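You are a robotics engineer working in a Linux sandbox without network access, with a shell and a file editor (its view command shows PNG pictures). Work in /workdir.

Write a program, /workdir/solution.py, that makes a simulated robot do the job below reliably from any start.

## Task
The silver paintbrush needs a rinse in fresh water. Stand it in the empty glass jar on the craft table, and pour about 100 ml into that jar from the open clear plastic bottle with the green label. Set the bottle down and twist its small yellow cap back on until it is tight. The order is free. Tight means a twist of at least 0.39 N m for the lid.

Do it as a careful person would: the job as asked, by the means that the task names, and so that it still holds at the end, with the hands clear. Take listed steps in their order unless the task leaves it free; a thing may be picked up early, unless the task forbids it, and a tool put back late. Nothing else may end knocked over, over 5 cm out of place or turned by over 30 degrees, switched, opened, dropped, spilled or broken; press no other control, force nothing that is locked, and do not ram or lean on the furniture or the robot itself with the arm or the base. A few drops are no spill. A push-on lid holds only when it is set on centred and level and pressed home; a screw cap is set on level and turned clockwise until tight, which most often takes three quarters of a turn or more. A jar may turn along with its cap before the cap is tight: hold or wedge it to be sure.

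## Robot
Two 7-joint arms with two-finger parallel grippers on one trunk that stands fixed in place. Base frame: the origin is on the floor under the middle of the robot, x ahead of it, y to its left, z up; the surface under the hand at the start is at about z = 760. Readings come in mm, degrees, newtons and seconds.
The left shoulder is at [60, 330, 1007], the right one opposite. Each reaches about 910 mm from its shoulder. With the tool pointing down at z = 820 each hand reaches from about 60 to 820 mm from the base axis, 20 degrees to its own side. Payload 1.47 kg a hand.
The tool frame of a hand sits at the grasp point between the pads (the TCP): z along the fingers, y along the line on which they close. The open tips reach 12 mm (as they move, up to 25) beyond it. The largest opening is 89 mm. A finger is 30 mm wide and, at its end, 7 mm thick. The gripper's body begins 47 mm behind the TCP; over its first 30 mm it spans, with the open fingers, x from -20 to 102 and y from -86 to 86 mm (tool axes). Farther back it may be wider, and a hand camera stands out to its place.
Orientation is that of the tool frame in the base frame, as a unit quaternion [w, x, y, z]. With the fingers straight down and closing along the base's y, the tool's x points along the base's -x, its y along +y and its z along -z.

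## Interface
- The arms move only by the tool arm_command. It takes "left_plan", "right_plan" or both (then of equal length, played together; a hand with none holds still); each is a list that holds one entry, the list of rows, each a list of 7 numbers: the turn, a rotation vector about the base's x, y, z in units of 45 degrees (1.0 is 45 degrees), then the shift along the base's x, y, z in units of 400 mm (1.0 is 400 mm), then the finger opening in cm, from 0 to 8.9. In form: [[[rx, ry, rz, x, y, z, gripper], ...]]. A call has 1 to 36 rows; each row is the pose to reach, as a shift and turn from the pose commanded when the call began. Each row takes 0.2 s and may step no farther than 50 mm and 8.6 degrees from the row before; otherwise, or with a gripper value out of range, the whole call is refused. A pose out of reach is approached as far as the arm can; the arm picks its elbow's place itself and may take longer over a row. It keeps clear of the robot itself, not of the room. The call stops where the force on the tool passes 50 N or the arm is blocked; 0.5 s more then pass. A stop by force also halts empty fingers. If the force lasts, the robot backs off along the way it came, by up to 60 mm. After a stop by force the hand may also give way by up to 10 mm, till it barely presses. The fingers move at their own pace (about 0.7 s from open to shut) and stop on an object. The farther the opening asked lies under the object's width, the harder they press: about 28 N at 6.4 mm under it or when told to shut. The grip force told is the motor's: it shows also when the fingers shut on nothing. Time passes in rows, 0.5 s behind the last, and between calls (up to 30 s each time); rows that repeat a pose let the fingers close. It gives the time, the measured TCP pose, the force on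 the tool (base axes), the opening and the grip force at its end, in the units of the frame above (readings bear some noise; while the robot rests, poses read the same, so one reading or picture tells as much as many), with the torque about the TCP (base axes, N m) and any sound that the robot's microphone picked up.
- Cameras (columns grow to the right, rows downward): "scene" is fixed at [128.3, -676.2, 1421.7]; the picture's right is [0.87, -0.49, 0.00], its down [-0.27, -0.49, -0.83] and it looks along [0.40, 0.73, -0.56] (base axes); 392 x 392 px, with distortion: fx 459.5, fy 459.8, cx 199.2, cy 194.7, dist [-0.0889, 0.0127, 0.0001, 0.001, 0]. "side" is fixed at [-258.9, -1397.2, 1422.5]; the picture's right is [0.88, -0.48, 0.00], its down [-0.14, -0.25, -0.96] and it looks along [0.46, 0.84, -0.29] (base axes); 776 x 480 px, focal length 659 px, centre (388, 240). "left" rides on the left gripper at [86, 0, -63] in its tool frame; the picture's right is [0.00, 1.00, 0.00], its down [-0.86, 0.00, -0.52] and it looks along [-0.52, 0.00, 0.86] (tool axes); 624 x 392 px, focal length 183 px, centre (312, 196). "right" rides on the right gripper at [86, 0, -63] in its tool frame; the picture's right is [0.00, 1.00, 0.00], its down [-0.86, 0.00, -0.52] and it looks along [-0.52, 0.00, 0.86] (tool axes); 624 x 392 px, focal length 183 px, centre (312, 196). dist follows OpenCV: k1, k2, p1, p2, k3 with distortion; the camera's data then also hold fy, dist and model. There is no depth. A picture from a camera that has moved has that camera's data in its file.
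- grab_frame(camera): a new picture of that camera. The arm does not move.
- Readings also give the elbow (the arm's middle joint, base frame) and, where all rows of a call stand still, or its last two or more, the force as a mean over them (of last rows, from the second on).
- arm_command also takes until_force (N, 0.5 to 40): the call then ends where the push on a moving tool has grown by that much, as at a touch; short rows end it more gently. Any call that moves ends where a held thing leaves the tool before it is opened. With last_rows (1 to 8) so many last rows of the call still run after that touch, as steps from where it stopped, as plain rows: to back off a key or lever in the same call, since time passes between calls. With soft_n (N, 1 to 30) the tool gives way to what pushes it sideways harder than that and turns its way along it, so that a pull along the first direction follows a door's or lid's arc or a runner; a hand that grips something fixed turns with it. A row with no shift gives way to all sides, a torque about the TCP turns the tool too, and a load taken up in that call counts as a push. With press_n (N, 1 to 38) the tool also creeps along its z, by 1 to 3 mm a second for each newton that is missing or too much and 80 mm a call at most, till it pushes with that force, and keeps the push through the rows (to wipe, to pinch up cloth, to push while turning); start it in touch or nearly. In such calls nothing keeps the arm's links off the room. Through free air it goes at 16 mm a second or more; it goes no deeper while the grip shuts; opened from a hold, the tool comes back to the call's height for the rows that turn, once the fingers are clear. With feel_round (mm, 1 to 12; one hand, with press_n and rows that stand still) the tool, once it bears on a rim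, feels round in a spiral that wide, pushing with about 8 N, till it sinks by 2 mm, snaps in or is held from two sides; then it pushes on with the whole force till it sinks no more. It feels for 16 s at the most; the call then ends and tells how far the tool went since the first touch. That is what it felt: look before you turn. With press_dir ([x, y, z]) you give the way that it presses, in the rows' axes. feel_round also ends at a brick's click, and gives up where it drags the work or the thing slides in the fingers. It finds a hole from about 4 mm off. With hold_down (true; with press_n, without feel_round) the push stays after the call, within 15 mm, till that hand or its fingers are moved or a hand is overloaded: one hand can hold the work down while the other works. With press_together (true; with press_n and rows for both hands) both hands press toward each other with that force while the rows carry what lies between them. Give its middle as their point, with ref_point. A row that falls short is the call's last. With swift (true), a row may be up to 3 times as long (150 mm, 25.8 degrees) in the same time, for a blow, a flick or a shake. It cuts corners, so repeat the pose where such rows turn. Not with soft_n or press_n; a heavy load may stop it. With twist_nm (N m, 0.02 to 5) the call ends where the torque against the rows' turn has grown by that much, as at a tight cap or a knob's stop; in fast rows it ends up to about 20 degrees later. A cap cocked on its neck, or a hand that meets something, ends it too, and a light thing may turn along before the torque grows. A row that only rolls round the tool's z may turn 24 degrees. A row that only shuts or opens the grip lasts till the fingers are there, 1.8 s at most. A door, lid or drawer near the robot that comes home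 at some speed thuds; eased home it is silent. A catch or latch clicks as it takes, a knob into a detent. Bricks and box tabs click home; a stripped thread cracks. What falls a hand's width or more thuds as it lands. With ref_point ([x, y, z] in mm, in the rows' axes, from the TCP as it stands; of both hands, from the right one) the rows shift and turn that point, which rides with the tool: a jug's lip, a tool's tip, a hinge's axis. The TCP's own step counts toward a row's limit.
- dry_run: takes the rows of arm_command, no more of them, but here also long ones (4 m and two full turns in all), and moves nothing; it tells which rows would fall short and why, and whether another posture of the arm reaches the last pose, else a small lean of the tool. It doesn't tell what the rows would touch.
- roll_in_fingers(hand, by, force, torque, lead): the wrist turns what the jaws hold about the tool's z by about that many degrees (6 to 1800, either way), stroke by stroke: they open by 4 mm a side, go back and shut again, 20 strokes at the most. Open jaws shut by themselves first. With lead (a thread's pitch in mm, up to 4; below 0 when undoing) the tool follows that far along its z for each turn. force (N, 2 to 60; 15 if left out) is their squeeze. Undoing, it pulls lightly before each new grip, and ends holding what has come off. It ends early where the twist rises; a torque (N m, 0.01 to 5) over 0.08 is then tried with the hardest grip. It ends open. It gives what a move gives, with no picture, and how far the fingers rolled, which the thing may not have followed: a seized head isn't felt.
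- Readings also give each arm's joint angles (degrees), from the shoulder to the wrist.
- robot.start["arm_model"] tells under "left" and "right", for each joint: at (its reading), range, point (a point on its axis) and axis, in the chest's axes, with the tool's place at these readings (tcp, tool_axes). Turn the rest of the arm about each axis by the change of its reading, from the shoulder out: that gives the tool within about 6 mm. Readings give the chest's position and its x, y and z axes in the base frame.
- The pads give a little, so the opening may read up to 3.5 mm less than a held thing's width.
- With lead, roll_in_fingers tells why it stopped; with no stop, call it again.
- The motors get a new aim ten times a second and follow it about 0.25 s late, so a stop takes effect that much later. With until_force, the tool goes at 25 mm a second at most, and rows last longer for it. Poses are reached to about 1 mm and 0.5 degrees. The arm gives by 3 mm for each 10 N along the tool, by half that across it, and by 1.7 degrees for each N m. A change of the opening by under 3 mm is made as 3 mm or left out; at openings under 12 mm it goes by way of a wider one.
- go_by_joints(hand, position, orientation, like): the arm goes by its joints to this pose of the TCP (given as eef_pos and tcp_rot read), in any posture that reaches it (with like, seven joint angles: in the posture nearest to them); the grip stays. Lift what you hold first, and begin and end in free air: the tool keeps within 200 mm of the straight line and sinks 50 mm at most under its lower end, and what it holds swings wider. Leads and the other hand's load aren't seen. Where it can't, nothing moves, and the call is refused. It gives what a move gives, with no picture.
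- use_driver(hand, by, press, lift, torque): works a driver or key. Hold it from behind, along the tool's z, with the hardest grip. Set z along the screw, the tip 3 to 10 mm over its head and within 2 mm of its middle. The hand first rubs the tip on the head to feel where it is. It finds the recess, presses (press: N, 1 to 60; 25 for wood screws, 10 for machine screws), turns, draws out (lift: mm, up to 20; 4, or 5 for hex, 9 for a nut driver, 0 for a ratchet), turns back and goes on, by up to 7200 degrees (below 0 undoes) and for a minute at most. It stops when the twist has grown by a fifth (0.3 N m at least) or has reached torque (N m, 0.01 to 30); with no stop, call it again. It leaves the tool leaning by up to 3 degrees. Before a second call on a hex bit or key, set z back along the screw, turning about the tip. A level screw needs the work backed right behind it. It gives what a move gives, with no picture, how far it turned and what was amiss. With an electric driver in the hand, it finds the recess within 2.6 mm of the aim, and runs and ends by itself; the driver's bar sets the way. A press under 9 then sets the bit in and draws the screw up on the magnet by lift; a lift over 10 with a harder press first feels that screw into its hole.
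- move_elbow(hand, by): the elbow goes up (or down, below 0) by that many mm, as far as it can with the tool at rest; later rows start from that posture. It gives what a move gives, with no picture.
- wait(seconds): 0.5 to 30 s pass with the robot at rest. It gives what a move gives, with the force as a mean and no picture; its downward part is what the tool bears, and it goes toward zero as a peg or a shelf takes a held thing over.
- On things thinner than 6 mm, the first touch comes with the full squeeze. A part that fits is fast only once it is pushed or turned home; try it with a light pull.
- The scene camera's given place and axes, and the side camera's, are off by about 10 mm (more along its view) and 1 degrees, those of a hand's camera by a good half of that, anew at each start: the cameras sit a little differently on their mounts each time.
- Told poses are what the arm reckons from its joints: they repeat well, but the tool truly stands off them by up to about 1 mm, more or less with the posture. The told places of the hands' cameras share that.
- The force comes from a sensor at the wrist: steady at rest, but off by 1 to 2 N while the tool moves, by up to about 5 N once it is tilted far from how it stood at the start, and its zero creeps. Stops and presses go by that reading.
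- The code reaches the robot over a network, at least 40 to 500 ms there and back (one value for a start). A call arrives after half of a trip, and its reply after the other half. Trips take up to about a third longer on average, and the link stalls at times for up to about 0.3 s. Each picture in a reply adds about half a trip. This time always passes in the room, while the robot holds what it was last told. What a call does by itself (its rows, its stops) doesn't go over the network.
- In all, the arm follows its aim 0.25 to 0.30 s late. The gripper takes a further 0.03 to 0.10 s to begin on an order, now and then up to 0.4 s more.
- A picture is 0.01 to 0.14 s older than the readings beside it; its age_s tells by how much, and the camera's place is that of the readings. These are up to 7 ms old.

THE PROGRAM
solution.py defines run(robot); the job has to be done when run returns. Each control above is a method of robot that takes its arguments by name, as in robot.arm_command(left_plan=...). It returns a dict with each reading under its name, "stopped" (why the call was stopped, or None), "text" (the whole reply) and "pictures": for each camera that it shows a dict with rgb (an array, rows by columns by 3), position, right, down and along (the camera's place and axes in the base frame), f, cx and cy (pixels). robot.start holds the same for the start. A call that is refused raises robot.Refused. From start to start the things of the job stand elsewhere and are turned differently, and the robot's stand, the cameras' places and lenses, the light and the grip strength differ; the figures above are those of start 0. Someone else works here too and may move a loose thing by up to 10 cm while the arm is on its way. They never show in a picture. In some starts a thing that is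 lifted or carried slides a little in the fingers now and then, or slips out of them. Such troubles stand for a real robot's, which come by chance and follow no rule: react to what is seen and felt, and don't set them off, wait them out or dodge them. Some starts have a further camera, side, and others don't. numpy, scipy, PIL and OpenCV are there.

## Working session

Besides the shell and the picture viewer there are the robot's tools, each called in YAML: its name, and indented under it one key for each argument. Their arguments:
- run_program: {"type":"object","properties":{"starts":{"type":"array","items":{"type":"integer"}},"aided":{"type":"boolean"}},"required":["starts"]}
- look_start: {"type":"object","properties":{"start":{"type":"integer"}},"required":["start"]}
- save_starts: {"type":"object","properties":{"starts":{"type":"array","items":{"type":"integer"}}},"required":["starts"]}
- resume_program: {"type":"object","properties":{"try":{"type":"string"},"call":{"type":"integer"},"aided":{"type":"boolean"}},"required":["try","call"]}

Start 0 reads:
t: 0.0
left_eef_pos: [382.4, 84.4, 1188.8]
left_tcp_rot: [0.0, 0.0, 1.0, 0.0]
left_wrist_force: [0.0, 0.0, 0.0]
left_moment: [0.0, 0.0, 0.0]
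left_gripper_width: 88.8
left_gripper_force: 0.0
left_joint angles: [35.3, -9.5, 1.7, 90.4, 0.3, 99.1, -143.0]
left_elbow: [61.9, 326.8, 1304.9]
right_eef_pos: [351.8, -169.7, 1205.3]
right_tcp_rot: [0.0, 0.002, 1.0, -0.001]
right_wrist_force: [0.0, 0.0, 0.0]
right_moment: [0.0, 0.0, 0.0]
right_gripper_width: 88.8
right_gripper_force: 0.0
right_joint angles: [70.5, -25.7, -27.5, 98.0, -12.0, 105.0, -137.5]
right_elbow: [54.0, -418.1, 1291.1]
chest position: [0.1, 0.0, 1007.1]
chest axes: [[1.0, -0.0002, 0.0], [0.0002, 1.0, 0.0], [0.0, 0.0, 1.0]]
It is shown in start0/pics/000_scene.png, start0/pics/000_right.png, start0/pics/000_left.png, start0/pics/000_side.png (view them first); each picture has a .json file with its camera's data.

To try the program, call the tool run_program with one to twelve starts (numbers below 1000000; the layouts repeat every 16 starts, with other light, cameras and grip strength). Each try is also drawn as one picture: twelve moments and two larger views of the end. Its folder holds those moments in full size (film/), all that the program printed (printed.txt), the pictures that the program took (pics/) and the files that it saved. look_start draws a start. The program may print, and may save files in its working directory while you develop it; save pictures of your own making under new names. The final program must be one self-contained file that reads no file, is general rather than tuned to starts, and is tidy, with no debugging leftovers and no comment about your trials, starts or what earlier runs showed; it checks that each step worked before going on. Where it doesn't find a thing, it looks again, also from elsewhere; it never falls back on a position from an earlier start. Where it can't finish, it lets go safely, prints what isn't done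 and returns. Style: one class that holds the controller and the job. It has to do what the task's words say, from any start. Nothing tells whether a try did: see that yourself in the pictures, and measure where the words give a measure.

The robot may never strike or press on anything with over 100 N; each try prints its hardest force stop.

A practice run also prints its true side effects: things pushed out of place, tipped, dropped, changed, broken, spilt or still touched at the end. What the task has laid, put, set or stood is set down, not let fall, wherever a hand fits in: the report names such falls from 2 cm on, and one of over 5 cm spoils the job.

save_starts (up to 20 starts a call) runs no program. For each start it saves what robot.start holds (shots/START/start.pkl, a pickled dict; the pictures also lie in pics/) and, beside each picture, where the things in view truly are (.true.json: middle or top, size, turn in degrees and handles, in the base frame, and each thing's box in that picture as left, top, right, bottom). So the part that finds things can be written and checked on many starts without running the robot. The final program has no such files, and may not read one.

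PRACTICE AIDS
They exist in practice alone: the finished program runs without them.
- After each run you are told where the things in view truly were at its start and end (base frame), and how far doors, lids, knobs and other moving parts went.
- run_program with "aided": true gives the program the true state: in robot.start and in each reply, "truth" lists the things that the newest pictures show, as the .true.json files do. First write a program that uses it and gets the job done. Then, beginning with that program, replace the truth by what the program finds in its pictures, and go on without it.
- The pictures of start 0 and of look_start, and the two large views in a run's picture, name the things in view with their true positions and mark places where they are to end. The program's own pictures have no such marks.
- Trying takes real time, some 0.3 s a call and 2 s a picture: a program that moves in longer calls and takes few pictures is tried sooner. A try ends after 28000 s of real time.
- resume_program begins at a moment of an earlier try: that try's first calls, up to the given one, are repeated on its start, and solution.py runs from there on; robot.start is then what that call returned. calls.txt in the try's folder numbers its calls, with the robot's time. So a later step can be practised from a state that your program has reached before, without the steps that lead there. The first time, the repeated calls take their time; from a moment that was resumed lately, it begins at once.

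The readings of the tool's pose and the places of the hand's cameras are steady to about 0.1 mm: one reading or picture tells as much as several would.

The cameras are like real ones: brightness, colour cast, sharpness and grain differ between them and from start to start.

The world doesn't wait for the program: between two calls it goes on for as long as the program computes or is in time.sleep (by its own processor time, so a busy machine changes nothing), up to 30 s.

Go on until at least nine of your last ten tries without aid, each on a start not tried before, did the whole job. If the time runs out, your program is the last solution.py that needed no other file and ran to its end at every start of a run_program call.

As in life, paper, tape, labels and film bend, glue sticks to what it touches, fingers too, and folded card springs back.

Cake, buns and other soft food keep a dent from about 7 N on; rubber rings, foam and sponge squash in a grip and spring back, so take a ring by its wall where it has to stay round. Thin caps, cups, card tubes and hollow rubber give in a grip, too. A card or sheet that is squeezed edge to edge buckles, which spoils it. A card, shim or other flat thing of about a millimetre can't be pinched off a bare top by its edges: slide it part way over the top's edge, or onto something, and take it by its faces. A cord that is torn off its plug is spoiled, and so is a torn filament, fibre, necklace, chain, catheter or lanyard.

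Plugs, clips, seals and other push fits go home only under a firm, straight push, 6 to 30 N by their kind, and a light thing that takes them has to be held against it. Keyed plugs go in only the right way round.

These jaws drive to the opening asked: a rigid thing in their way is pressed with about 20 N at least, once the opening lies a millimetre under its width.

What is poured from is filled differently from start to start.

```bash
cd /workdir; ls -laR . | head -50; cat start0/pics/*.json; nproc; free -g; python3 -c "import cv2, scipy, numpy, sys; print(cv2.__version__, scipy.__version__, numpy.__version__, sys.version)"; pip list 2>/dev/null
```

```text
.:
total 16
drwxr-xr-x  4 agent agent 4096 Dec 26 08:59 .
drwxr-xr-x 22 root  root  4096 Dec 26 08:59 ..
drwxr-xr-x  2 agent agent 4096 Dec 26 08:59 pics
drwxr-xr-x  3 agent agent 4096 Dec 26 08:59 start0

./pics:
total 8
drwxr-xr-x 2 agent agent 4096 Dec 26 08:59 .
drwxr-xr-x 4 agent agent 4096 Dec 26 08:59 ..

./start0:
total 12
drwxr-xr-x 3 agent agent 4096 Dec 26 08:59 .
drwxr-xr-x 4 agent agent 4096 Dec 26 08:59 ..
drwxr-xr-x 2 agent agent 4096 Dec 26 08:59 pics

./start0/pics:
total 1472
drwxr-xr-x 2 agent agent   4096 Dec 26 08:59 .
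drwxr-xr-x 3 agent agent   4096 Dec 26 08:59 ..
-rw-r--r-- 1 agent agent    190 Jan  1  1970 000_left.json
-rw-r--r-- 1 agent agent 333175 Jan  1  1970 000_left.png
-rw-r--r-- 1 agent agent    196 Jan  1  1970 000_right.json
-rw-r--r-- 1 agent agent 318491 Jan  1  1970 000_right.png
-rw-r--r-- 1 agent agent    273 Jan  1  1970 000_scene.json
-rw-r--r-- 1 agent agent 209272 Jan  1  1970 000_scene.png
-rw-r--r-- 1 agent agent    197 Jan  1  1970 000_side.json
-rw-r--r-- 1 agent agent 612231 Jan  1  1970 000_side.png
{"position": [296.7, 84.1, 1252.0], "right": [-0.0006, 1.0, -0.0004], "down": [0.8564, 0.0007, 0.5163], "along": [0.5163, 0.0, -0.8564], "f": 183.4, "cx": 312.0, "cy": 196.0, "age_s": 0.036}{"position": [264.7, -170.1, 1268.5], "right": [0.0024, 1.0, -0.0024], "down": [0.8566, -0.0008, 0.5159], "along": [0.5159, -0.0033, -0.8566], "f": 183.4, "cx": 312.0, "cy": 196.0, "age_s": 0.025}{"position": [128.3, -676.2, 1421.7], "right": [0.8744, -0.4852, 0.0], "down": [-0.2693, -0.4853, -0.8318], "along": [0.4036, 0.7273, -0.555], "f": 459.5, "cx": 199.2, "cy": 194.7, "fy": 459.8, "dist": [-0.0889, 0.0127, 0.0001, 0.001, 0], "model": "radial", "age_s": 0.113}{"position": [-258.9, -1397.2, 1422.5], "right": [0.876, -0.4823, 0.0], "down": [-0.1387, -0.2519, -0.9578], "along": [0.4619, 0.839, -0.2876], "f": 659.4, "cx": 388.0, "cy": 240.0, "age_s": 0.087}2
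               total        used        free      shared  buff/cache   available
Mem:               3           0           3           0           0           3
Swap:              0           0           0
4.12.0 1.16.1 2.3.5 3.13.15 (main, Aug  5 2026, 12:25:43) [GCC 15.3.0]
```

View /workdir/start0/pics/000_scene.png

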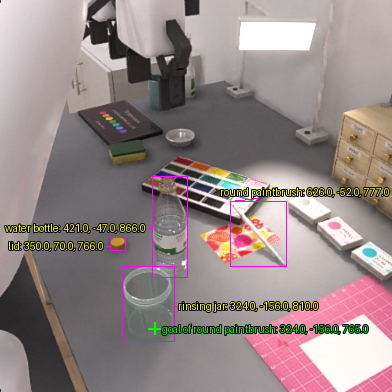

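View /workdir/start0/pics/000_right.png

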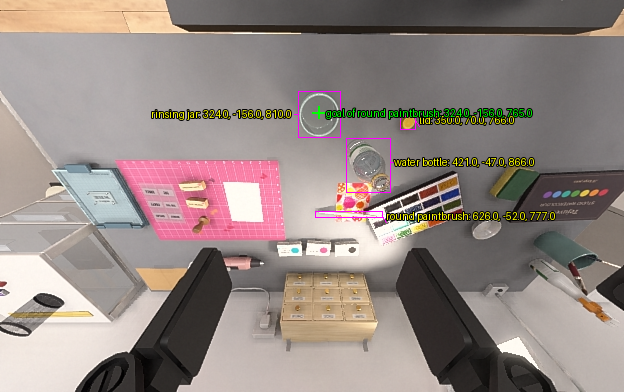

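View /workdir/start0/pics/000_left.png

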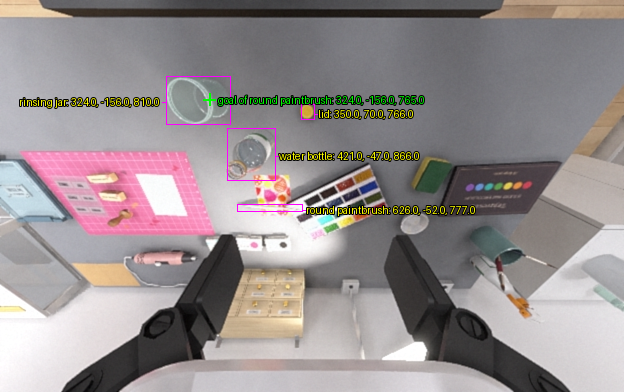

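View /workdir/start0/pics/000_side.png

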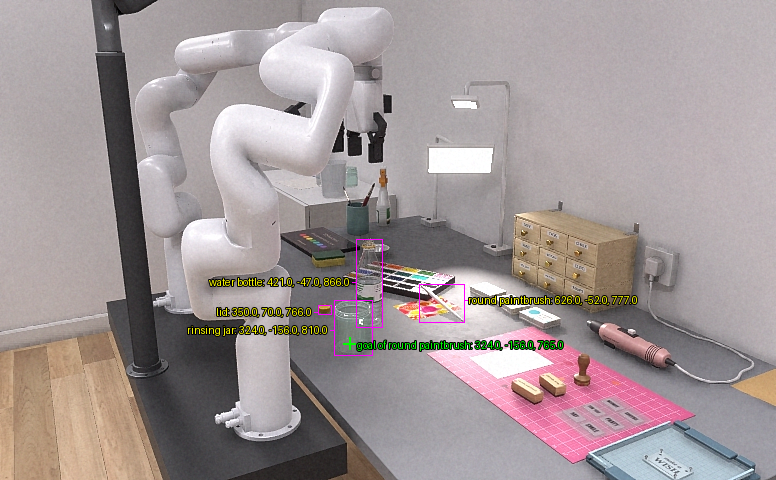

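save_starts:
  starts: [0,1,2,3,4,5,6,7,8,9,10,11,12,13,14,15]

```text
shots/0: start.pkl, pics/000_scene.true.json, pics/000_right.true.json, pics/000_left.true.json, pics/000_side.true.json
shots/1: start.pkl, pics/000_scene.true.json, pics/000_right.true.json, pics/000_left.true.json, pics/000_side.true.json
shots/2: start.pkl, pics/000_scene.true.json, pics/000_right.true.json, pics/000_left.true.json, pics/000_side.true.json
shots/3: start.pkl, pics/000_scene.true.json, pics/000_right.true.json, pics/000_left.true.json, pics/000_side.true.json
shots/4: start.pkl, pics/000_scene.true.json, pics/000_right.true.json, pics/000_left.true.json, pics/000_side.true.json
shots/5: start.pkl, pics/000_scene.true.json, pics/000_right.true.json, pics/000_left.true.json, pics/000_side.true.json
shots/6: start.pkl, pics/000_scene.true.json, pics/000_right.true.json, pics/000_left.true.json, pics/000_side.true.json
shots/7: start.pkl, pics/000_scene.true.json, pics/000_right.true.json, pics/000_left.true.json, pics/000_side.true.json
shots/8: start.pkl, pics/000_scene.true.json, pics/000_right.true.json, pics/000_left.true.json, pics/000_side.true.json
shots/9: start.pkl, pics/000_scene.true.json, pics/000_right.true.json, pics/000_left.true.json, pics/000_side.true.json
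shots/10: start.pkl, pics/000_scene.true.json, pics/000_right.true.json, pics/000_left.true.json, pics/000_side.true.json
shots/11: start.pkl, pics/000_scene.true.json, pics/000_right.true.json, pics/000_left.true.json, pics/000_side.true.json
shots/12: start.pkl, pics/000_scene.true.json, pics/000_right.true.json, pics/000_left.true.json, pics/000_side.true.json
shots/13: start.pkl, pics/000_scene.true.json, pics/000_right.true.json, pics/000_left.true.json, pics/000_side.true.json
shots/14: start.pkl, pics/000_scene.true.json, pics/000_right.true.json, pics/000_left.true.json, pics/000_side.true.json
shots/15: start.pkl, pics/000_scene.true.json, pics/000_right.true.json, pics/000_left.true.json, pics/000_side.true.json
```

```bash
cd /workdir; ls shots/0 shots/0/pics; cat shots/0/pics/000_scene.true.json; echo; python3 -c "
import pickle,numpy as np
s=pickle.load(open('shots/0/start.pkl','rb'))
for k,v in s.items():
    if k=='pictures':
        for c,p in v.items(): print(c,{a:(b.shape if a=='rgb' else b) for a,b in p.items()})
    else: print(k,repr(v))
"
```

```text
shots/0:
pics
start.pkl

shots/0/pics:
000_left.json
000_left.png
000_left.true.json
000_right.json
000_right.png
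000_right.true.json
000_scene.json
000_scene.png
000_scene.true.json
000_side.json
000_side.png
000_side.true.json
{"time_s": 0.0, "things": [{"name": "round paintbrush", "centre": [626.0, -52.0, 777.0], "size": [213.0, 11.0, 11.0], "yaw": 90.0, "tilt": 10, "foot_top_z": [756.0, 798.0], "box": [230, 201, 286, 266]}, {"name": "rinse jar", "top": [324.0, -156.0, 765.0], "size": [60.0, 60.0], "yaw": -31.0}, {"name": "water bottle", "centre": [421.0, -47.0, 866.0], "size": [64.0, 64.0, 213.0], "yaw": -77.0, "tilt": 0, "foot_top_z": [760.0, 973.0], "box": [152, 176, 187, 277]}, {"name": "rinsing jar", "centre": [324.0, -156.0, 810.0], "size": [86.0, 86.0, 100.0], "yaw": -31.0, "tilt": 0, "foot_top_z": [760.0, 860.0], "box": [122, 266, 174, 341]}, {"name": "lid", "centre": [350.0, 70.0, 766.0], "size": [32.0, 32.0, 13.0], "yaw": -90.0, "tilt": 0, "foot_top_z": [760.0, 773.0], "box": [110, 237, 125, 250]}]}
stopped None
text 't: 0.0\nleft_eef_pos: [382.4, 84.4, 1188.8]\nleft_tcp_rot: [0.0, 0.0, 1.0, 0.0]\nleft_wrist_force: [0.0, 0.0, 0.0]\nleft_moment: [0.0, 0.0, 0.0]\nleft_gripper_width: 88.8\nleft_gripper_force: 0.0\nleft_joint angles: [35.3, -9.5, 1.7, 90.4, 0.3, 99.1, -143.0]\nleft_elbow: [61.9, 326.8, 1304.9]\nright_eef_pos: [351.8, -169.7, 1205.3]\nright_tcp_rot: [0.0, 0.002, 1.0, -0.001]\nright_wrist_force: [0.0, 0.0, 0.0]\nright_moment: [0.0, 0.0, 0.0]\nright_gripper_width: 88.8\nright_gripper_force: 0.0\nright_joint angles: [70.5, -25.7, -27.5, 98.0, -12.0, 105.0, -137.5]\nright_elbow: [54.0, -418.1, 1291.1]\nchest position: [0.1, 0.0, 1007.1]\nchest axes: [[1.0, -0.0002, 0.0], [0.0002, 1.0, 0.0], [0.0, 0.0, 1.0]]'
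t 0.0
left_eef_pos [382.4, 84.4, 1188.8]
left_tcp_rot [0.0, 0.0, 1.0, 0.0]
left_wrist_force [0.0, 0.0, 0.0]
left_moment [0.0, 0.0, 0.0]
left_gripper_width 88.8
left_gripper_force 0.0
left_joint angles [35.3, -9.5, 1.7, 90.4, 0.3, 99.1, -143.0]
left_elbow [61.9, 326.8, 1304.9]
right_eef_pos [351.8, -169.7, 1205.3]
right_tcp_rot [0.0, 0.002, 1.0, -0.001]
right_wrist_force [0.0, 0.0, 0.0]
right_moment [0.0, 0.0, 0.0]
right_gripper_width 88.8
right_gripper_force 0.0
right_joint angles [70.5, -25.7, -27.5, 98.0, -12.0, 105.0, -137.5]
right_elbow [54.0, -418.1, 1291.1]
chest position [0.1, 0.0, 1007.1]
chest axes [[1.0, -0.0002, 0.0], [0.0002, 1.0, 0.0], [0.0, 0.0, 1.0]]
scene {'position': array([ 128.3, -676.2, 1421.7]), 'right': array([ 0.8744, -0.4852,  0.    ]), 'down': array([-0.2693, -0.4853, -0.8318]), 'along': array([ 0.4036,  0.7273, -0.555 ]), 'f': 459.5, 'cx': 199.2, 'cy': 194.7, 'fy': 459.8, 'dist': array([-0.0889,  0.0127,  0.0001,  0.001 ,  0.    ]), 'model': 'radial', 'age_s': 0.113, 'rgb': (392, 392, 3)}
right {'position': array([ 264.7, -170.1, 1268.5]), 'right': array([ 0.0024,  1.    , -0.0024]), 'down': array([ 8.566e-01, -8.000e-04,  5.159e-01]), 'along': array([ 0.5159, -0.0033, -0.8566]), 'f': 183.4, 'cx': 312.0, 'cy': 196.0, 'age_s': 0.025, 'rgb': (392, 624, 3)}
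left {'position': array([ 296.7,   84.1, 1252. ]), 'right': array([-6.e-04,  1.e+00, -4.e-04]), 'down': array([8.564e-01, 7.000e-04, 5.163e-01]), 'along': array([ 0.5163,  0.    , -0.8564]), 'f': 183.4, 'cx': 312.0, 'cy': 196.0, 'age_s': 0.036, 'rgb': (392, 624, 3)}
side {'position': array([ -258.9, -1397.2,  1422.5]), 'right': array([ 0.876 , -0.4823,  0.    ]), 'down': array([-0.1387, -0.2519, -0.9578]), 'along': array([ 0.4619,  0.839 , -0.2876]), 'f': 659.4, 'cx': 388.0, 'cy': 240.0, 'age_s': 0.087, 'rgb': (480, 776, 3)}
arm_model {'left': {'at': [35.32, -9.54, 1.66, 90.43, 0.31, 99.11, -143.0], 'range': [[-175.0, 175.0], [-116.0, 118.0], [-175.0, 175.0], [-3.0, 181.0], [-175.0, 175.0], [-95.0, 178.0], [-175.0, 175.0]], 'point': [[60.0, 330.0, 0.0], [60.0, 330.0, 0.0], [20.4, 358.1, 288.9], [61.7, 326.9, 297.6], [321.8, 130.5, 428.4], [321.8, 130.5, 428.4], [382.4, 84.7, 331.4]], 'axis': [[0.0, 0.0, -1.0], [0.5782, 0.8159, 0.0], [0.1352, -0.0958, -0.9862], [0.6013, 0.799, 0.0048], [-0.7885, 0.5943, -0.1583], [0.6019, 0.7985, -0.0005], [0.0003, 0.0004, 1.0]], 'slides': [False, False, False, False, False, False, False], 'tcp': [382.4, 84.6, 181.6], 'tool_axes': [[-1.0, 0.0002, 0.0003], [0.0002, 1.0, -0.0004], [-0.0003, -0.0004, -1.0]]}, 'right': {'at': [70.54, -25.7, -27.51, 97.98, -12.04, 104.96, -137.54], 'range': [[-175.0, 175.0], [-116.0, 118.0], [-175.0, 175.0], [-3.0, 181.0], [-175.0, 175.0], [-95.0, 178.0], [-175.0, 175.0]], 'point': [[60.0, -330.0, 0.0], [60.0, -330.0, 0.0], [17.7, -449.8, 264.0], [54.5, -418.3, 284.2], [295.8, -220.4, 445.1], [295.8, -220.4, 445.1], [352.0, -169.5, 348.0]], 'axis': [[0.0, 0.0, 1.0], [-0.9429, 0.3331, 0.0], [-0.1445, -0.4089, 0.9011], [-0.6977, 0.6878, 0.2003], [0.7149, 0.6507, 0.2559], [-0.6728, 0.7398, -0.0015], [-0.0007, -0.0026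, -1.0]], 'slides': [False, False, False, False, False, False, False], 'tcp': [351.9, -169.9, 198.2], 'tool_axes': [[-1.0, 0.003, 0.0007], [0.003, 1.0, -0.0026], [-0.0007, -0.0026, -1.0]]}}
```

```bash
cd /workdir; python3 -c "
import pickle,json,glob
for i in range(16):
    s=pickle.load(open(f'shots/{i}/start.pkl','rb'))
    print(i,list(s['pictures']),s['left_eef_pos'],s['right_eef_pos'],s['chest position'] if 'chest position' in s else '')
    seen={}
    for f in glob.glob(f'shots/{i}/pics/*.true.json'):
        t=json.load(open(f))
        t=t if isinstance(t,list) else t.get('things',t)
        for o in t:
            seen[o['name']]={k:v for k,v in o.items() if k not in('name','box')}
    for k in sorted(seen): print('   ',k,seen[k])
"
```

```text
0 ['scene', 'right', 'left', 'side'] [382.4, 84.4, 1188.8] [351.8, -169.7, 1205.3] [0.1, 0.0, 1007.1]
    lid {'centre': [350.0, 70.0, 766.0], 'size': [32.0, 32.0, 13.0], 'yaw': -90.0, 'tilt': 0, 'foot_top_z': [760.0, 773.0]}
    rinse jar {'top': [324.0, -156.0, 765.0], 'size': [60.0, 60.0], 'yaw': -31.0}
    rinsing jar {'centre': [324.0, -156.0, 810.0], 'size': [86.0, 86.0, 100.0], 'yaw': -31.0, 'tilt': 0, 'foot_top_z': [760.0, 860.0]}
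    round paintbrush {'centre': [626.0, -52.0, 777.0], 'size': [213.0, 11.0, 11.0], 'yaw': 90.0, 'tilt': 10, 'foot_top_z': [756.0, 798.0]}
    water bottle {'centre': [421.0, -47.0, 866.0], 'size': [64.0, 64.0, 213.0], 'yaw': -77.0, 'tilt': 0, 'foot_top_z': [760.0, 973.0]}
1 ['scene', 'right', 'left', 'side'] [369.3, 130.9, 1118.9] [334.7, -203.6, 1156.4] [-0.0, -0.0, 1006.9]
    black paint pan {'centre': [648.0, 135.0, 774.0], 'size': [55.0, 33.0, 11.0], 'yaw': -60.0, 'tilt': 0, 'foot_top_z': [768.0, 779.0]}
    lid {'centre': [400.0, 120.0, 766.0], 'size': [32.0, 32.0, 13.0], 'yaw': -90.0, 'tilt': 0, 'foot_top_z': [760.0, 773.0]}
    ochre paint pan {'centre': [567.0, 278.0, 773.0], 'size': [55.0, 33.0, 11.0], 'yaw': -60.0, 'tilt': 0, 'foot_top_z': [768.0, 779.0]}
    rinse jar {'top': [341.0, -227.0, 765.0], 'size': [60.0, 60.0], 'yaw': -159.0}
    rinsing jar {'centre': [341.0, -227.0, 810.0], 'size': [86.0, 86.0, 100.0], 'yaw': -159.0, 'tilt': 0, 'foot_top_z': [760.0, 860.0]}
    round paintbrush {'centre': [676.0, -2.0, 777.0], 'size': [213.0, 11.0, 11.0], 'yaw': 90.0, 'tilt': 10, 'foot_top_z': [756.0, 798.0]}
    rust paint pan {'centre': [594.0, 230.0, 774.0], 'size': [55.0, 33.0, 11.0], 'yaw': -60.0, 'tilt': 0, 'foot_top_z': [768.0, 779.0]}
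    sepia paint pan {'centre': [621.0, 183.0, 774.0], 'size': [55.0, 33.0, 11.0], 'yaw': -60.0, 'tilt': 0, 'foot_top_z': [768.0, 779.0]}
    water bottle {'centre': [497.0, -54.0, 866.0], 'size': [64.0, 64.0, 213.0], 'yaw': -122.0, 'tilt': 0, 'foot_top_z': [760.0, 973.0]}
2 ['scene', 'right', 'left', 'side'] [333.9, 320.1, 1162.3] [316.7, -43.5, 1141.2] [-0.0, -0.1, 1007.0]
    cobalt paint pan {'centre': [554.0, 299.0, 773.0], 'size': [55.0, 33.0, 11.0], 'yaw': -60.0, 'tilt': 0, 'foot_top_z': [768.0, 779.0]}
    lid {'centre': [350.0, 120.0, 766.0], 'size': [32.0, 32.0, 13.0], 'yaw': -90.0, 'tilt': 0, 'foot_top_z': [760.0, 773.0]}
    ochre paint pan {'centre': [517.0, 278.0, 773.0], 'size': [55.0, 33.0, 11.0], 'yaw': -60.0, 'tilt': 0, 'foot_top_z': [768.0, 779.0]}
    rinse jar {'top': [322.0, -28.0, 765.0], 'size': [60.0, 60.0], 'yaw': 83.0}
    rinsing jar {'centre': [322.0, -28.0, 810.0], 'size': [86.0, 86.0, 100.0], 'yaw': 83.0, 'tilt': 0, 'foot_top_z': [760.0, 860.0]}
    round paintbrush {'centre': [626.0, -2.0, 777.0], 'size': [213.0, 11.0, 11.0], 'yaw': 90.0, 'tilt': 10, 'foot_top_z': [756.0, 798.0]}
    water bottle {'centre': [332.0, 218.0, 866.0], 'size': [64.0, 64.0, 213.0], 'yaw': -143.0, 'tilt': 0, 'foot_top_z': [760.0, 973.0]}
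3 ['scene', 'right', 'left', 'side'] [391.0, 21.9, 1157.5] [332.7, -322.2, 1126.7] [0.1, 0.0, 1006.8]
    black paint pan {'centre': [598.0, 85.0, 774.0], 'size': [55.0, 33.0, 11.0], 'yaw': -60.0, 'tilt': 0, 'foot_top_z': [768.0, 779.0]}
    happy birthday stamp {'centre': [525.0, -520.0, 774.0], 'size': [66.0, 24.0, 24.0], 'yaw': -86.0, 'tilt': 0, 'foot_top_z': [762.0, 786.0]}
    lid {'centre': [350.0, 70.0, 766.0], 'size': [32.0, 32.0, 13.0], 'yaw': -90.0, 'tilt': 0, 'foot_top_z': [760.0, 773.0]}
    rinse jar {'top': [400.0, -385.0, 765.0], 'size': [60.0, 60.0], 'yaw': 172.0}
    rinsing jar {'centre': [400.0, -385.0, 810.0], 'size': [86.0, 86.0, 100.0], 'yaw': 172.0, 'tilt': 0, 'foot_top_z': [760.0, 860.0]}
    round paintbrush {'centre': [626.0, -52.0, 777.0], 'size': [213.0, 11.0, 11.0], 'yaw': 90.0, 'tilt': 10, 'foot_top_z': [756.0, 798.0]}
    rust paint pan {'centre': [544.0, 180.0, 774.0], 'size': [55.0, 33.0, 11.0], 'yaw': -60.0, 'tilt': 0, 'foot_top_z': [768.0, 779.0]}
    sepia paint pan {'centre': [571.0, 133.0, 774.0], 'size': [55.0, 33.0, 11.0], 'yaw': -60.0, 'tilt': 0, 'foot_top_z': [768.0, 779.0]}
    water bottle {'centre': [221.0, -104.0, 866.0], 'size': [64.0, 64.0, 213.0], 'yaw': -107.0, 'tilt': 0, 'foot_top_z': [760.0, 973.0]}
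4 ['scene', 'right', 'left', 'side'] [457.8, 66.2, 1170.0] [389.1, -249.9, 1107.8] [0.0, 0.2, 1007.2]
    black paint pan {'centre': [648.0, 85.0, 774.0], 'size': [55.0, 33.0, 11.0], 'yaw': -60.0, 'tilt': 0, 'foot_top_z': [768.0, 779.0]}
    lid {'centre': [400.0, 70.0, 766.0], 'size': [32.0, 32.0, 13.0], 'yaw': -90.0, 'tilt': 0, 'foot_top_z': [760.0, 773.0]}
    ochre paint pan {'centre': [567.0, 228.0, 773.0], 'size': [55.0, 33.0, 11.0], 'yaw': -60.0, 'tilt': 0, 'foot_top_z': [768.0, 779.0]}
    rinse jar {'top': [306.0, -317.0, 765.0], 'size': [60.0, 60.0], 'yaw': 71.0}
    rinsing jar {'centre': [306.0, -317.0, 810.0], 'size': [86.0, 86.0, 100.0], 'yaw': 71.0, 'tilt': 0, 'foot_top_z': [760.0, 860.0]}
    round paintbrush {'centre': [676.0, -52.0, 777.0], 'size': [213.0, 11.0, 11.0], 'yaw': 90.0, 'tilt': 10, 'foot_top_z': [756.0, 798.0]}
    rust paint pan {'centre': [594.0, 180.0, 774.0], 'size': [55.0, 33.0, 11.0], 'yaw': -60.0, 'tilt': 0, 'foot_top_z': [768.0, 779.0]}
    sepia paint pan {'centre': [621.0, 133.0, 774.0], 'size': [55.0, 33.0, 11.0], 'yaw': -60.0, 'tilt': 0, 'foot_top_z': [768.0, 779.0]}
    water bottle {'centre': [379.0, -12.0, 866.0], 'size': [64.0, 64.0, 213.0], 'yaw': -51.0, 'tilt': 0, 'foot_top_z': [760.0, 973.0]}
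5 ['scene', 'right', 'left', 'side'] [384.8, 74.1, 1158.0] [332.4, -206.8, 1122.1] [-0.0, -0.1, 1006.9]
    black paint pan {'centre': [598.0, 85.0, 774.0], 'size': [55.0, 33.0, 11.0], 'yaw': -60.0, 'tilt': 0, 'foot_top_z': [768.0, 779.0]}
    lid {'centre': [350.0, 70.0, 766.0], 'size': [32.0, 32.0, 13.0], 'yaw': -90.0, 'tilt': 0, 'foot_top_z': [760.0, 773.0]}
    ochre paint pan {'centre': [517.0, 228.0, 773.0], 'size': [55.0, 33.0, 11.0], 'yaw': -60.0, 'tilt': 0, 'foot_top_z': [768.0, 779.0]}
    rinse jar {'top': [357.0, -420.0, 765.0], 'size': [60.0, 60.0], 'yaw': -53.0}
    rinsing jar {'centre': [357.0, -420.0, 810.0], 'size': [86.0, 86.0, 100.0], 'yaw': -53.0, 'tilt': 0, 'foot_top_z': [760.0, 860.0]}
    round paintbrush {'centre': [626.0, -52.0, 777.0], 'size': [213.0, 11.0, 11.0], 'yaw': 90.0, 'tilt': 10, 'foot_top_z': [756.0, 798.0]}
    rust paint pan {'centre': [544.0, 180.0, 774.0], 'size': [55.0, 33.0, 11.0], 'yaw': -60.0, 'tilt': 0, 'foot_top_z': [768.0, 779.0]}
    sepia paint pan {'centre': [571.0, 133.0, 774.0], 'size': [55.0, 33.0, 11.0], 'yaw': -60.0, 'tilt': 0, 'foot_top_z': [768.0, 779.0]}
    water bottle {'centre': [231.0, 78.0, 866.0], 'size': [64.0, 64.0, 213.0], 'yaw': -74.0, 'tilt': 0, 'foot_top_z': [760.0, 973.0]}
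6 ['scene', 'right', 'left', 'side'] [388.3, 49.3, 1083.8] [298.3, -253.9, 1188.9] [-0.0, 0.2, 1007.0]
    balloon card {'centre': [596.0, -38.0, 760.0], 'size': [105.0, 148.0, 1.0], 'yaw': -90.0, 'tilt': 0, 'foot_top_z': [760.0, 761.0]}
    black paint pan {'centre': [598.0, 85.0, 774.0], 'size': [55.0, 33.0, 11.0], 'yaw': -60.0, 'tilt': 0, 'foot_top_z': [768.0, 779.0]}
    cobalt paint pan {'centre': [554.0, 249.0, 773.0], 'size': [55.0, 33.0, 11.0], 'yaw': -60.0, 'tilt': 0, 'foot_top_z': [768.0, 779.0]}
    indigo paint pan {'centre': [635.0, 106.0, 774.0], 'size': [55.0, 33.0, 11.0], 'yaw': -60.0, 'tilt': 0, 'foot_top_z': [768.0, 779.0]}
    lid {'centre': [350.0, 70.0, 766.0], 'size': [32.0, 32.0, 13.0], 'yaw': -90.0, 'tilt': 0, 'foot_top_z': [760.0, 773.0]}
    navy paint pan {'centre': [608.0, 154.0, 774.0], 'size': [55.0, 33.0, 11.0], 'yaw': -60.0, 'tilt': 0, 'foot_top_z': [768.0, 779.0]}
    ochre paint pan {'centre': [517.0, 228.0, 773.0], 'size': [55.0, 33.0, 11.0], 'yaw': -60.0, 'tilt': 0, 'foot_top_z': [768.0, 779.0]}
    rinse jar {'top': [264.0, -340.0, 765.0], 'size': [60.0, 60.0], 'yaw': 90.0}
    rinsing jar {'centre': [264.0, -340.0, 810.0], 'size': [86.0, 86.0, 100.0], 'yaw': 90.0, 'tilt': 0, 'foot_top_z': [760.0, 860.0]}
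    round paintbrush {'centre': [626.0, -51.0, 777.0], 'size': [213.0, 11.0, 11.0], 'yaw': 90.0, 'tilt': 10, 'foot_top_z': [756.0, 798.0]}
    rust paint pan {'centre': [544.0, 180.0, 774.0], 'size': [55.0, 33.0, 11.0], 'yaw': -60.0, 'tilt': 0, 'foot_top_z': [768.0, 779.0]}
    sepia paint pan {'centre': [571.0, 133.0, 774.0], 'size': [55.0, 33.0, 11.0], 'yaw': -60.0, 'tilt': 0, 'foot_top_z': [768.0, 779.0]}
    violet paint pan {'centre': [581.0, 201.0, 774.0], 'size': [55.0, 33.0, 11.0], 'yaw': -60.0, 'tilt': 0, 'foot_top_z': [768.0, 779.0]}
    water bottle {'centre': [263.0, 13.0, 866.0], 'size': [64.0, 64.0, 213.0], 'yaw': -48.0, 'tilt': 0, 'foot_top_z': [760.0, 973.0]}
    watercolour box {'centre': [623.0, 162.0, 770.0], 'size': [279.0, 171.0, 20.0], 'yaw': -60.0, 'tilt': 0, 'foot_top_z': [760.0, 780.0]}
    white paint pan {'centre': [626.0, 37.0, 774.0], 'size': [55.0, 33.0, 11.0], 'yaw': -60.0, 'tilt': 0, 'foot_top_z': [768.0, 780.0]}
7 ['scene', 'right', 'left', 'side'] [382.6, 82.8, 1106.2] [351.9, -172.2, 1123.6] [0.0, -0.1, 1007.0]
    balloon card {'centre': [646.0, 12.0, 760.0], 'size': [105.0, 148.0, 1.0], 'yaw': -90.0, 'tilt': 0, 'foot_top_z': [760.0, 761.0]}
    black paint pan {'centre': [648.0, 135.0, 774.0], 'size': [55.0, 33.0, 11.0], 'yaw': -60.0, 'tilt': 0, 'foot_top_z': [768.0, 779.0]}
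    lid {'centre': [400.0, 120.0, 766.0], 'size': [32.0, 32.0, 13.0], 'yaw': -90.0, 'tilt': 0, 'foot_top_z': [760.0, 773.0]}
    navy paint pan {'centre': [658.0, 203.0, 774.0], 'size': [55.0, 33.0, 11.0], 'yaw': -60.0, 'tilt': 0, 'foot_top_z': [768.0, 779.0]}
    ochre paint pan {'centre': [567.0, 278.0, 773.0], 'size': [55.0, 33.0, 11.0], 'yaw': -60.0, 'tilt': 0, 'foot_top_z': [768.0, 779.0]}
    rinse jar {'top': [350.0, -198.0, 765.0], 'size': [60.0, 60.0], 'yaw': 133.0}
    rinsing jar {'centre': [350.0, -198.0, 810.0], 'size': [86.0, 86.0, 100.0], 'yaw': 133.0, 'tilt': 0, 'foot_top_z': [760.0, 860.0]}
    round paintbrush {'centre': [676.0, -2.0, 777.0], 'size': [213.0, 11.0, 11.0], 'yaw': 90.0, 'tilt': 10, 'foot_top_z': [756.0, 798.0]}
    rust paint pan {'centre': [594.0, 230.0, 774.0], 'size': [55.0, 33.0, 11.0], 'yaw': -60.0, 'tilt': 0, 'foot_top_z': [768.0, 779.0]}
    sepia paint pan {'centre': [621.0, 183.0, 774.0], 'size': [55.0, 33.0, 11.0], 'yaw': -60.0, 'tilt': 0, 'foot_top_z': [768.0, 779.0]}
    violet paint pan {'centre': [631.0, 251.0, 774.0], 'size': [55.0, 33.0, 11.0], 'yaw': -60.0, 'tilt': 0, 'foot_top_z': [768.0, 779.0]}
    water bottle {'centre': [424.0, -17.0, 866.0], 'size': [64.0, 64.0, 213.0], 'yaw': 94.0, 'tilt': 0, 'foot_top_z': [760.0, 973.0]}
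    white paint pan {'centre': [676.0, 87.0, 774.0], 'size': [55.0, 33.0, 11.0], 'yaw': -60.0, 'tilt': 0, 'foot_top_z': [768.0, 780.0]}
8 ['scene', 'right', 'left', 'side'] [334.0, 205.3, 1187.2] [370.5, -126.6, 1197.8] [0.2, 0.1, 1007.1]
    lid {'centre': [350.0, 170.0, 766.0], 'size': [32.0, 32.0, 13.0], 'yaw': -90.0, 'tilt': 0, 'foot_top_z': [760.0, 773.0]}
    rinse jar {'top': [359.0, -322.0, 765.0], 'size': [60.0, 60.0], 'yaw': 80.0}
    rinsing jar {'centre': [359.0, -322.0, 810.0], 'size': [86.0, 86.0, 100.0], 'yaw': 80.0, 'tilt': 0, 'foot_top_z': [760.0, 860.0]}
    round paintbrush {'centre': [626.0, 48.0, 777.0], 'size': [213.0, 11.0, 11.0], 'yaw': 90.0, 'tilt': 10, 'foot_top_z': [756.0, 798.0]}
    water bottle {'centre': [396.0, 290.0, 866.0], 'size': [64.0, 64.0, 213.0], 'yaw': -25.0, 'tilt': 0, 'foot_top_z': [760.0, 973.0]}
9 ['scene', 'right', 'left', 'side'] [374.7, 113.4, 1139.6] [368.0, -134.4, 1123.2] [-0.0, 0.0, 1007.1]
    balloon card {'centre': [596.0, 62.0, 760.0], 'size': [105.0, 148.0, 1.0], 'yaw': -90.0, 'tilt': 0, 'foot_top_z': [760.0, 761.0]}
    black paint pan {'centre': [598.0, 185.0, 774.0], 'size': [55.0, 33.0, 11.0], 'yaw': -60.0, 'tilt': 0, 'foot_top_z': [768.0, 779.0]}
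    lid {'centre': [350.0, 170.0, 766.0], 'size': [32.0, 32.0, 13.0], 'yaw': -90.0, 'tilt': 0, 'foot_top_z': [760.0, 773.0]}
    ochre paint pan {'centre': [517.0, 328.0, 773.0], 'size': [55.0, 33.0, 11.0], 'yaw': -60.0, 'tilt': 0, 'foot_top_z': [768.0, 779.0]}
    rinse jar {'top': [257.0, -64.0, 765.0], 'size': [60.0, 60.0], 'yaw': -158.0}
    rinsing jar {'centre': [257.0, -64.0, 810.0], 'size': [86.0, 86.0, 100.0], 'yaw': -158.0, 'tilt': 0, 'foot_top_z': [760.0, 860.0]}
    round paintbrush {'centre': [626.0, 49.0, 777.0], 'size': [213.0, 11.0, 11.0], 'yaw': 90.0, 'tilt': 10, 'foot_top_z': [756.0, 798.0]}
    rust paint pan {'centre': [544.0, 280.0, 774.0], 'size': [55.0, 33.0, 11.0], 'yaw': -60.0, 'tilt': 0, 'foot_top_z': [768.0, 779.0]}
    sepia paint pan {'centre': [571.0, 233.0, 774.0], 'size': [55.0, 33.0, 11.0], 'yaw': -60.0, 'tilt': 0, 'foot_top_z': [768.0, 779.0]}
    water bottle {'centre': [555.0, -40.0, 866.0], 'size': [64.0, 64.0, 213.0], 'yaw': 97.0, 'tilt': 0, 'foot_top_z': [760.0, 973.0]}
    white paint pan {'centre': [626.0, 137.0, 774.0], 'size': [55.0, 33.0, 11.0], 'yaw': -60.0, 'tilt': 0, 'foot_top_z': [768.0, 780.0]}
10 ['scene', 'right', 'left', 'side'] [380.2, 93.1, 1186.7] [316.9, -229.8, 1213.1] [0.0, -0.1, 1006.9]
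    lid {'centre': [350.0, 170.0, 766.0], 'size': [32.0, 32.0, 13.0], 'yaw': -90.0, 'tilt': 0, 'foot_top_z': [760.0, 773.0]}
    rinse jar {'top': [367.0, -314.0, 765.0], 'size': [60.0, 60.0], 'yaw': 159.0}
    rinsing jar {'centre': [367.0, -314.0, 810.0], 'size': [86.0, 86.0, 100.0], 'yaw': 159.0, 'tilt': 0, 'foot_top_z': [760.0, 860.0]}
    round paintbrush {'centre': [626.0, 49.0, 777.0], 'size': [213.0, 11.0, 11.0], 'yaw': 90.0, 'tilt': 10, 'foot_top_z': [756.0, 798.0]}
    water bottle {'centre': [241.0, -31.0, 866.0], 'size': [64.0, 64.0, 213.0], 'yaw': 141.0, 'tilt': 0, 'foot_top_z': [760.0, 973.0]}
11 ['scene', 'right', 'left', 'side'] [350.3, 176.3, 1113.2] [357.7, -158.8, 1207.3] [-0.1, 0.1, 1007.0]
    cobalt paint pan {'centre': [604.0, 299.0, 773.0], 'size': [55.0, 33.0, 11.0], 'yaw': -60.0, 'tilt': 0, 'foot_top_z': [768.0, 779.0]}
    lid {'centre': [400.0, 120.0, 766.0], 'size': [32.0, 32.0, 13.0], 'yaw': -90.0, 'tilt': 0, 'foot_top_z': [760.0, 773.0]}
    ochre paint pan {'centre': [567.0, 278.0, 773.0], 'size': [55.0, 33.0, 11.0], 'yaw': -60.0, 'tilt': 0, 'foot_top_z': [768.0, 779.0]}
    rinse jar {'top': [321.0, 46.0, 765.0], 'size': [60.0, 60.0], 'yaw': -3.0}
    rinsing jar {'centre': [321.0, 46.0, 810.0], 'size': [86.0, 86.0, 100.0], 'yaw': -3.0, 'tilt': 0, 'foot_top_z': [760.0, 860.0]}
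    round paintbrush {'centre': [676.0, -2.0, 777.0], 'size': [213.0, 11.0, 11.0], 'yaw': 90.0, 'tilt': 10, 'foot_top_z': [756.0, 798.0]}
    rust paint pan {'centre': [594.0, 230.0, 774.0], 'size': [55.0, 33.0, 11.0], 'yaw': -60.0, 'tilt': 0, 'foot_top_z': [768.0, 779.0]}
    sepia paint pan {'centre': [621.0, 183.0, 774.0], 'size': [55.0, 33.0, 11.0], 'yaw': -60.0, 'tilt': 0, 'foot_top_z': [768.0, 779.0]}
    violet paint pan {'centre': [631.0, 251.0, 774.0], 'size': [55.0, 33.0, 11.0], 'yaw': -60.0, 'tilt': 0, 'foot_top_z': [768.0, 779.0]}
    water bottle {'centre': [550.0, -83.0, 866.0], 'size': [64.0, 64.0, 213.0], 'yaw': 16.0, 'tilt': 0, 'foot_top_z': [760.0, 973.0]}
12 ['scene', 'right', 'left', 'side'] [385.1, 70.4, 1108.5] [344.9, -183.5, 1197.2] [-0.1, 0.1, 1006.9]
    balloon card {'centre': [646.0, 62.0, 760.0], 'size': [105.0, 148.0, 1.0], 'yaw': -90.0, 'tilt': 0, 'foot_top_z': [760.0, 761.0]}
    black paint pan {'centre': [648.0, 185.0, 774.0], 'size': [55.0, 33.0, 11.0], 'yaw': -60.0, 'tilt': 0, 'foot_top_z': [768.0, 779.0]}
    lid {'centre': [400.0, 170.0, 766.0], 'size': [32.0, 32.0, 13.0], 'yaw': -90.0, 'tilt': 0, 'foot_top_z': [760.0, 773.0]}
    rinse jar {'top': [430.0, -322.0, 765.0], 'size': [60.0, 60.0], 'yaw': 2.0}
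    rinsing jar {'centre': [430.0, -322.0, 810.0], 'size': [86.0, 86.0, 100.0], 'yaw': 2.0, 'tilt': 0, 'foot_top_z': [760.0, 860.0]}
    round paintbrush {'centre': [676.0, 48.0, 777.0], 'size': [213.0, 11.0, 11.0], 'yaw': 90.0, 'tilt': 10, 'foot_top_z': [756.0, 798.0]}
    rust paint pan {'centre': [594.0, 280.0, 774.0], 'size': [55.0, 33.0, 11.0], 'yaw': -60.0, 'tilt': 0, 'foot_top_z': [768.0, 779.0]}
    sepia paint pan {'centre': [621.0, 233.0, 774.0], 'size': [55.0, 33.0, 11.0], 'yaw': -60.0, 'tilt': 0, 'foot_top_z': [768.0, 779.0]}
    water bottle {'centre': [521.0, -70.0, 866.0], 'size': [64.0, 64.0, 213.0], 'yaw': 153.0, 'tilt': 0, 'foot_top_z': [760.0, 973.0]}
    white paint pan {'centre': [676.0, 137.0, 774.0], 'size': [55.0, 33.0, 11.0], 'yaw': -60.0, 'tilt': 0, 'foot_top_z': [768.0, 780.0]}
13 ['scene', 'right', 'left', 'side'] [457.9, 66.2, 1159.6] [327.3, -214.9, 1136.9] [0.2, 0.1, 1006.8]
    black paint pan {'centre': [648.0, 85.0, 774.0], 'size': [55.0, 33.0, 11.0], 'yaw': -60.0, 'tilt': 0, 'foot_top_z': [768.0, 779.0]}
    lid {'centre': [400.0, 70.0, 766.0], 'size': [32.0, 32.0, 13.0], 'yaw': -90.0, 'tilt': 0, 'foot_top_z': [760.0, 773.0]}
    navy paint pan {'centre': [658.0, 153.0, 774.0], 'size': [55.0, 33.0, 11.0], 'yaw': -60.0, 'tilt': 0, 'foot_top_z': [768.0, 779.0]}
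    ochre paint pan {'centre': [567.0, 228.0, 773.0], 'size': [55.0, 33.0, 11.0], 'yaw': -60.0, 'tilt': 0, 'foot_top_z': [768.0, 779.0]}
    rinse jar {'top': [334.0, -322.0, 765.0], 'size': [60.0, 60.0], 'yaw': -14.0}
    rinsing jar {'centre': [334.0, -322.0, 810.0], 'size': [86.0, 86.0, 100.0], 'yaw': -14.0, 'tilt': 0, 'foot_top_z': [760.0, 860.0]}
    round paintbrush {'centre': [676.0, -52.0, 777.0], 'size': [213.0, 11.0, 11.0], 'yaw': 90.0, 'tilt': 10, 'foot_top_z': [756.0, 798.0]}
    rust paint pan {'centre': [594.0, 180.0, 774.0], 'size': [55.0, 33.0, 11.0], 'yaw': -60.0, 'tilt': 0, 'foot_top_z': [768.0, 779.0]}
    sepia paint pan {'centre': [621.0, 133.0, 774.0], 'size': [55.0, 33.0, 11.0], 'yaw': -60.0, 'tilt': 0, 'foot_top_z': [768.0, 779.0]}
    violet paint pan {'centre': [631.0, 201.0, 774.0], 'size': [55.0, 33.0, 11.0], 'yaw': -60.0, 'tilt': 0, 'foot_top_z': [768.0, 779.0]}
    water bottle {'centre': [298.0, -31.0, 866.0], 'size': [64.0, 64.0, 213.0], 'yaw': 85.0, 'tilt': 0, 'foot_top_z': [760.0, 973.0]}
    white paint pan {'centre': [676.0, 37.0, 774.0], 'size': [55.0, 33.0, 11.0], 'yaw': -60.0, 'tilt': 0, 'foot_top_z': [768.0, 780.0]}
14 ['scene', 'right', 'left', 'side'] [383.0, 84.6, 1194.1] [351.0, -302.4, 1141.8] [-0.0, 0.2, 1007.1]
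    lid {'centre': [350.0, 70.0, 766.0], 'size': [32.0, 32.0, 13.0], 'yaw': -90.0, 'tilt': 0, 'foot_top_z': [760.0, 773.0]}
    rinse jar {'top': [320.0, -340.0, 765.0], 'size': [60.0, 60.0], 'yaw': -84.0}
    rinsing jar {'centre': [320.0, -340.0, 810.0], 'size': [86.0, 86.0, 100.0], 'yaw': -84.0, 'tilt': 0, 'foot_top_z': [760.0, 860.0]}
    round paintbrush {'centre': [626.0, -52.0, 777.0], 'size': [213.0, 11.0, 11.0], 'yaw': 90.0, 'tilt': 10, 'foot_top_z': [756.0, 798.0]}
    water bottle {'centre': [328.0, 3.0, 866.0], 'size': [64.0, 64.0, 213.0], 'yaw': -76.0, 'tilt': 0, 'foot_top_z': [760.0, 973.0]}
15 ['scene', 'right', 'left', 'side'] [359.5, 155.7, 1197.2] [365.1, -142.2, 1110.9] [0.1, -0.1, 1007.1]
    blank card {'centre': [595.0, -285.0, 762.0], 'size': [105.0, 148.0, 0.0], 'yaw': -92.0, 'tilt': 0, 'foot_top_z': [762.0, 762.0]}
    lid {'centre': [350.0, 170.0, 766.0], 'size': [32.0, 32.0, 13.0], 'yaw': -90.0, 'tilt': 0, 'foot_top_z': [760.0, 773.0]}
    rinse jar {'top': [327.0, 72.0, 765.0], 'size': [60.0, 60.0], 'yaw': -132.0}
    rinsing jar {'centre': [327.0, 72.0, 810.0], 'size': [86.0, 86.0, 100.0], 'yaw': -132.0, 'tilt': 0, 'foot_top_z': [760.0, 860.0]}
    round paintbrush {'centre': [626.0, 48.0, 777.0], 'size': [213.0, 11.0, 11.0], 'yaw': 90.0, 'tilt': 10, 'foot_top_z': [756.0, 798.0]}
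    water bottle {'centre': [540.0, -38.0, 866.0], 'size': [64.0, 64.0, 213.0], 'yaw': 27.0, 'tilt': 0, 'foot_top_z': [760.0, 973.0]}
```

```bash
cd /workdir; mkdir -p dev; python3 -c "
import cv2,numpy as np
ims=[cv2.imread(f'shots/{i}/pics/000_scene.png') for i in range(16)]
print([i.shape for i in ims])
ims=[cv2.resize(i,(392,392)) for i in ims]
cv2.imwrite('dev/scenes.png',np.vstack([np.hstack(ims[r*4:r*4+4]) for r in range(4)]))
ims=[cv2.imread(f'shots/{i}/pics/000_right.png') for i in range(16)]
print([i.shape for i in ims])
cv2.imwrite('dev/rights.png',np.vstack([np.hstack(ims[r*3:r*3+3]) for r in range(4)]))
"
python3 -c "
import pickle
for i in range(16):
    s=pickle.load(open(f'/workdir/shots/{i}/start.pkl','rb'))
    p=s['pictures']
    print(i,p['scene']['position'],p['scene']['along'],p['scene']['f'],p['side']['position'],p['right']['f'],p['left']['f'], 'dist' in p['right'],'dist' in p['left'], s['left_joint angles'],s['right_joint angles'])
"
```

```text
[(392, 392, 3), (392, 392, 3), (392, 392, 3), (392, 392, 3), (392, 392, 3), (392, 392, 3), (392, 392, 3), (392, 392, 3), (392, 392, 3), (392, 392, 3), (392, 392, 3), (392, 392, 3), (392, 392, 3), (392, 392, 3), (392, 392, 3), (392, 392, 3)]
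[(392, 624, 3), (392, 624, 3), (392, 624, 3), (392, 624, 3), (392, 624, 3), (392, 624, 3), (392, 624, 3), (392, 624, 3), (392, 624, 3), (392, 624, 3), (392, 624, 3), (392, 624, 3), (392, 624, 3), (392, 624, 3), (392, 624, 3), (392, 624, 3)]
0 [ 128.3 -676.2 1421.7] [ 0.4036  0.7273 -0.555 ] 459.5 [ -258.9 -1397.2  1422.5] 183.4 183.4 False False [35.3, -9.5, 1.7, 90.4, 0.3, 99.1, -143.0] [70.5, -25.7, -27.5, 98.0, -12.0, 105.0, -137.5]
1 [ 207.7  596.2 1443.6] [ 0.2618 -0.7896 -0.555 ] 439.3 [ 477.9 1080.6 1221.2] 183.4 183.4 False False [66.1, -23.3, -25.5, 112.2, -9.8, 89.1, -137.4] [63.6, -35.2, -23.9, 113.3, -13.7, 99.2, -138.6]
2 [  27.1  567.5 1610.8] [ 0.313  -0.5527 -0.7723] 480.4 [ 710.6 1224.5 1170.3] 183.4 183.4 False False [-56.5, -46.2, 29.9, 114.3, 22.2, 106.8, 151.9] [41.7, -16.4, 5.2, 105.0, 1.5, 91.3, -133.3]
3 [ -33.   -38.  1481.1] [ 0.4832 -0.2662 -0.834 ] 179.8 [ 269.6  675.8 1239.8] 183.4 183.4 False False [36.1, -2.4, 6.7, 88.3, 0.3, 94.1, -137.3] [72.4, -56.5, -34.5, 121.1, -29.6, 107.4, -138.1]
4 [ 851.7 -840.6 1790. ] [-0.3976  0.6065 -0.6885] 480.4 [  788.3 -1551.1  1500.1] 183.4 183.4 False False [23.4, 3.9, 10.8, 78.9, -0.7, 97.4, -145.9] [76.2, -40.4, -40.8, 117.5, -25.2, 94.7, -139.4]
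5 [ -31.6  -28.1 1478. ] [ 0.4811 -0.192  -0.8554] 205.6 [  216.1 -1382.3  1328.5] 183.4 183.4 False False [35.6, -10.0, 2.3, 96.2, 0.4, 93.8, -142.1] [67.7, -39.7, -27.0, 120.7, -16.9, 95.4, -135.4]
6 [ 194.4 -749.  1536.2] [ 0.2105  0.6613 -0.72  ] 463.5 [  271.1 -1575.1  1633. ] 183.4 183.4 False False [35.8, -9.0, 4.3, 107.5, 0.7, 81.5, -140.1] [65.8, -43.9, -23.1, 111.2, -16.7, 109.6, -137.0]
7 [ 355.6 -692.3 1484.3] [-0.0012  0.7717 -0.636 ] 358.7 [1006.6 -469.2 1312.2] 183.4 183.4 False False [41.4, -13.5, -3.4, 108.3, -0.8, 85.2, -141.8] [64.2, -30.8, -24.8, 116.4, -12.5, 92.1, -138.0]
8 [ 449.4 -697.8 1534.6] [-0.1732  0.726  -0.6655] 330.9 [   34.2 -1159.3  1279.8] 183.4 183.4 False False [58.7, -32.1, -20.6, 107.0, -11.3, 103.1, -141.6] [57.6, -16.3, -18.7, 94.2, -5.3, 101.2, -141.4]
9 [ 365.6  715.6 1423.1] [-0.0389 -0.8484 -0.528 ] 367.3 [  535.4 -1076.9  1325.2] 183.4 183.4 False False [55.5, -17.8, -16.7, 105.7, -5.0, 91.3, -140.6] [60.4, -22.8, -21.4, 111.9, -8.1, 89.5, -139.4]
10 [ 745.  -539.2 1569. ] [-0.4437  0.5372 -0.7173] 365.1 [ 759.2  654.2 1141. ] 183.4 183.4 False False [42.9, -11.1, -5.3, 92.2, -1.1, 98.7, -142.5] [70.6, -37.3, -25.7, 102.8, -16.3, 110.9, -136.2]
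11 [ 897.6  127.9 1611.5] [-0.6056 -0.1425 -0.7829] 348.3 [ 218.1  798.3 1125.6] 183.4 183.4 False False [57.5, -30.8, -20.8, 119.1, -10.5, 89.9, -140.5] [67.9, -22.7, -26.2, 96.0, -10.2, 104.4, -139.0]
12 [ 738.5 -639.2 1510.9] [-0.3732  0.6168 -0.693 ] 357.1 [ 714.   981.  1448.5] 183.4 183.4 False False [35.8, -11.6, 2.4, 106.0, 0.5, 85.6, -141.9] [70.3, -29.4, -27.1, 101.8, -13.3, 104.5, -137.3]
13 [ 825.9 -399.8 1624.9] [-0.5354  0.3568 -0.7655] 345.8 [1016.4  356.1 1221.9] 183.4 183.4 False False [14.6, 3.2, 19.9, 81.6, -1.1, 95.5, -145.7] [63.9, -39.3, -24.5, 118.7, -15.3, 97.7, -137.6]
14 [-222.7 -535.1 1914.4] [ 0.4457  0.4055 -0.7981] 480.4 [ 140.4  599.  1308.8] 183.4 183.4 False False [45.0, -9.1, -6.7, 88.9, -1.1, 100.1, -141.7] [73.4, -49.6, -35.6, 116.1, -27.5, 105.7, -139.5]
15 [ 883.   178.9 1562.7] [-0.6271 -0.1979 -0.7534] 356.1 [ -20.4 1070.1 1218.4] 183.4 183.4 False False [75.8, -24.9, -31.1, 98.1, -12.9, 103.2, -135.9] [62.1, -25.0, -23.0, 115.2, -9.5, 88.1, -138.6]
```

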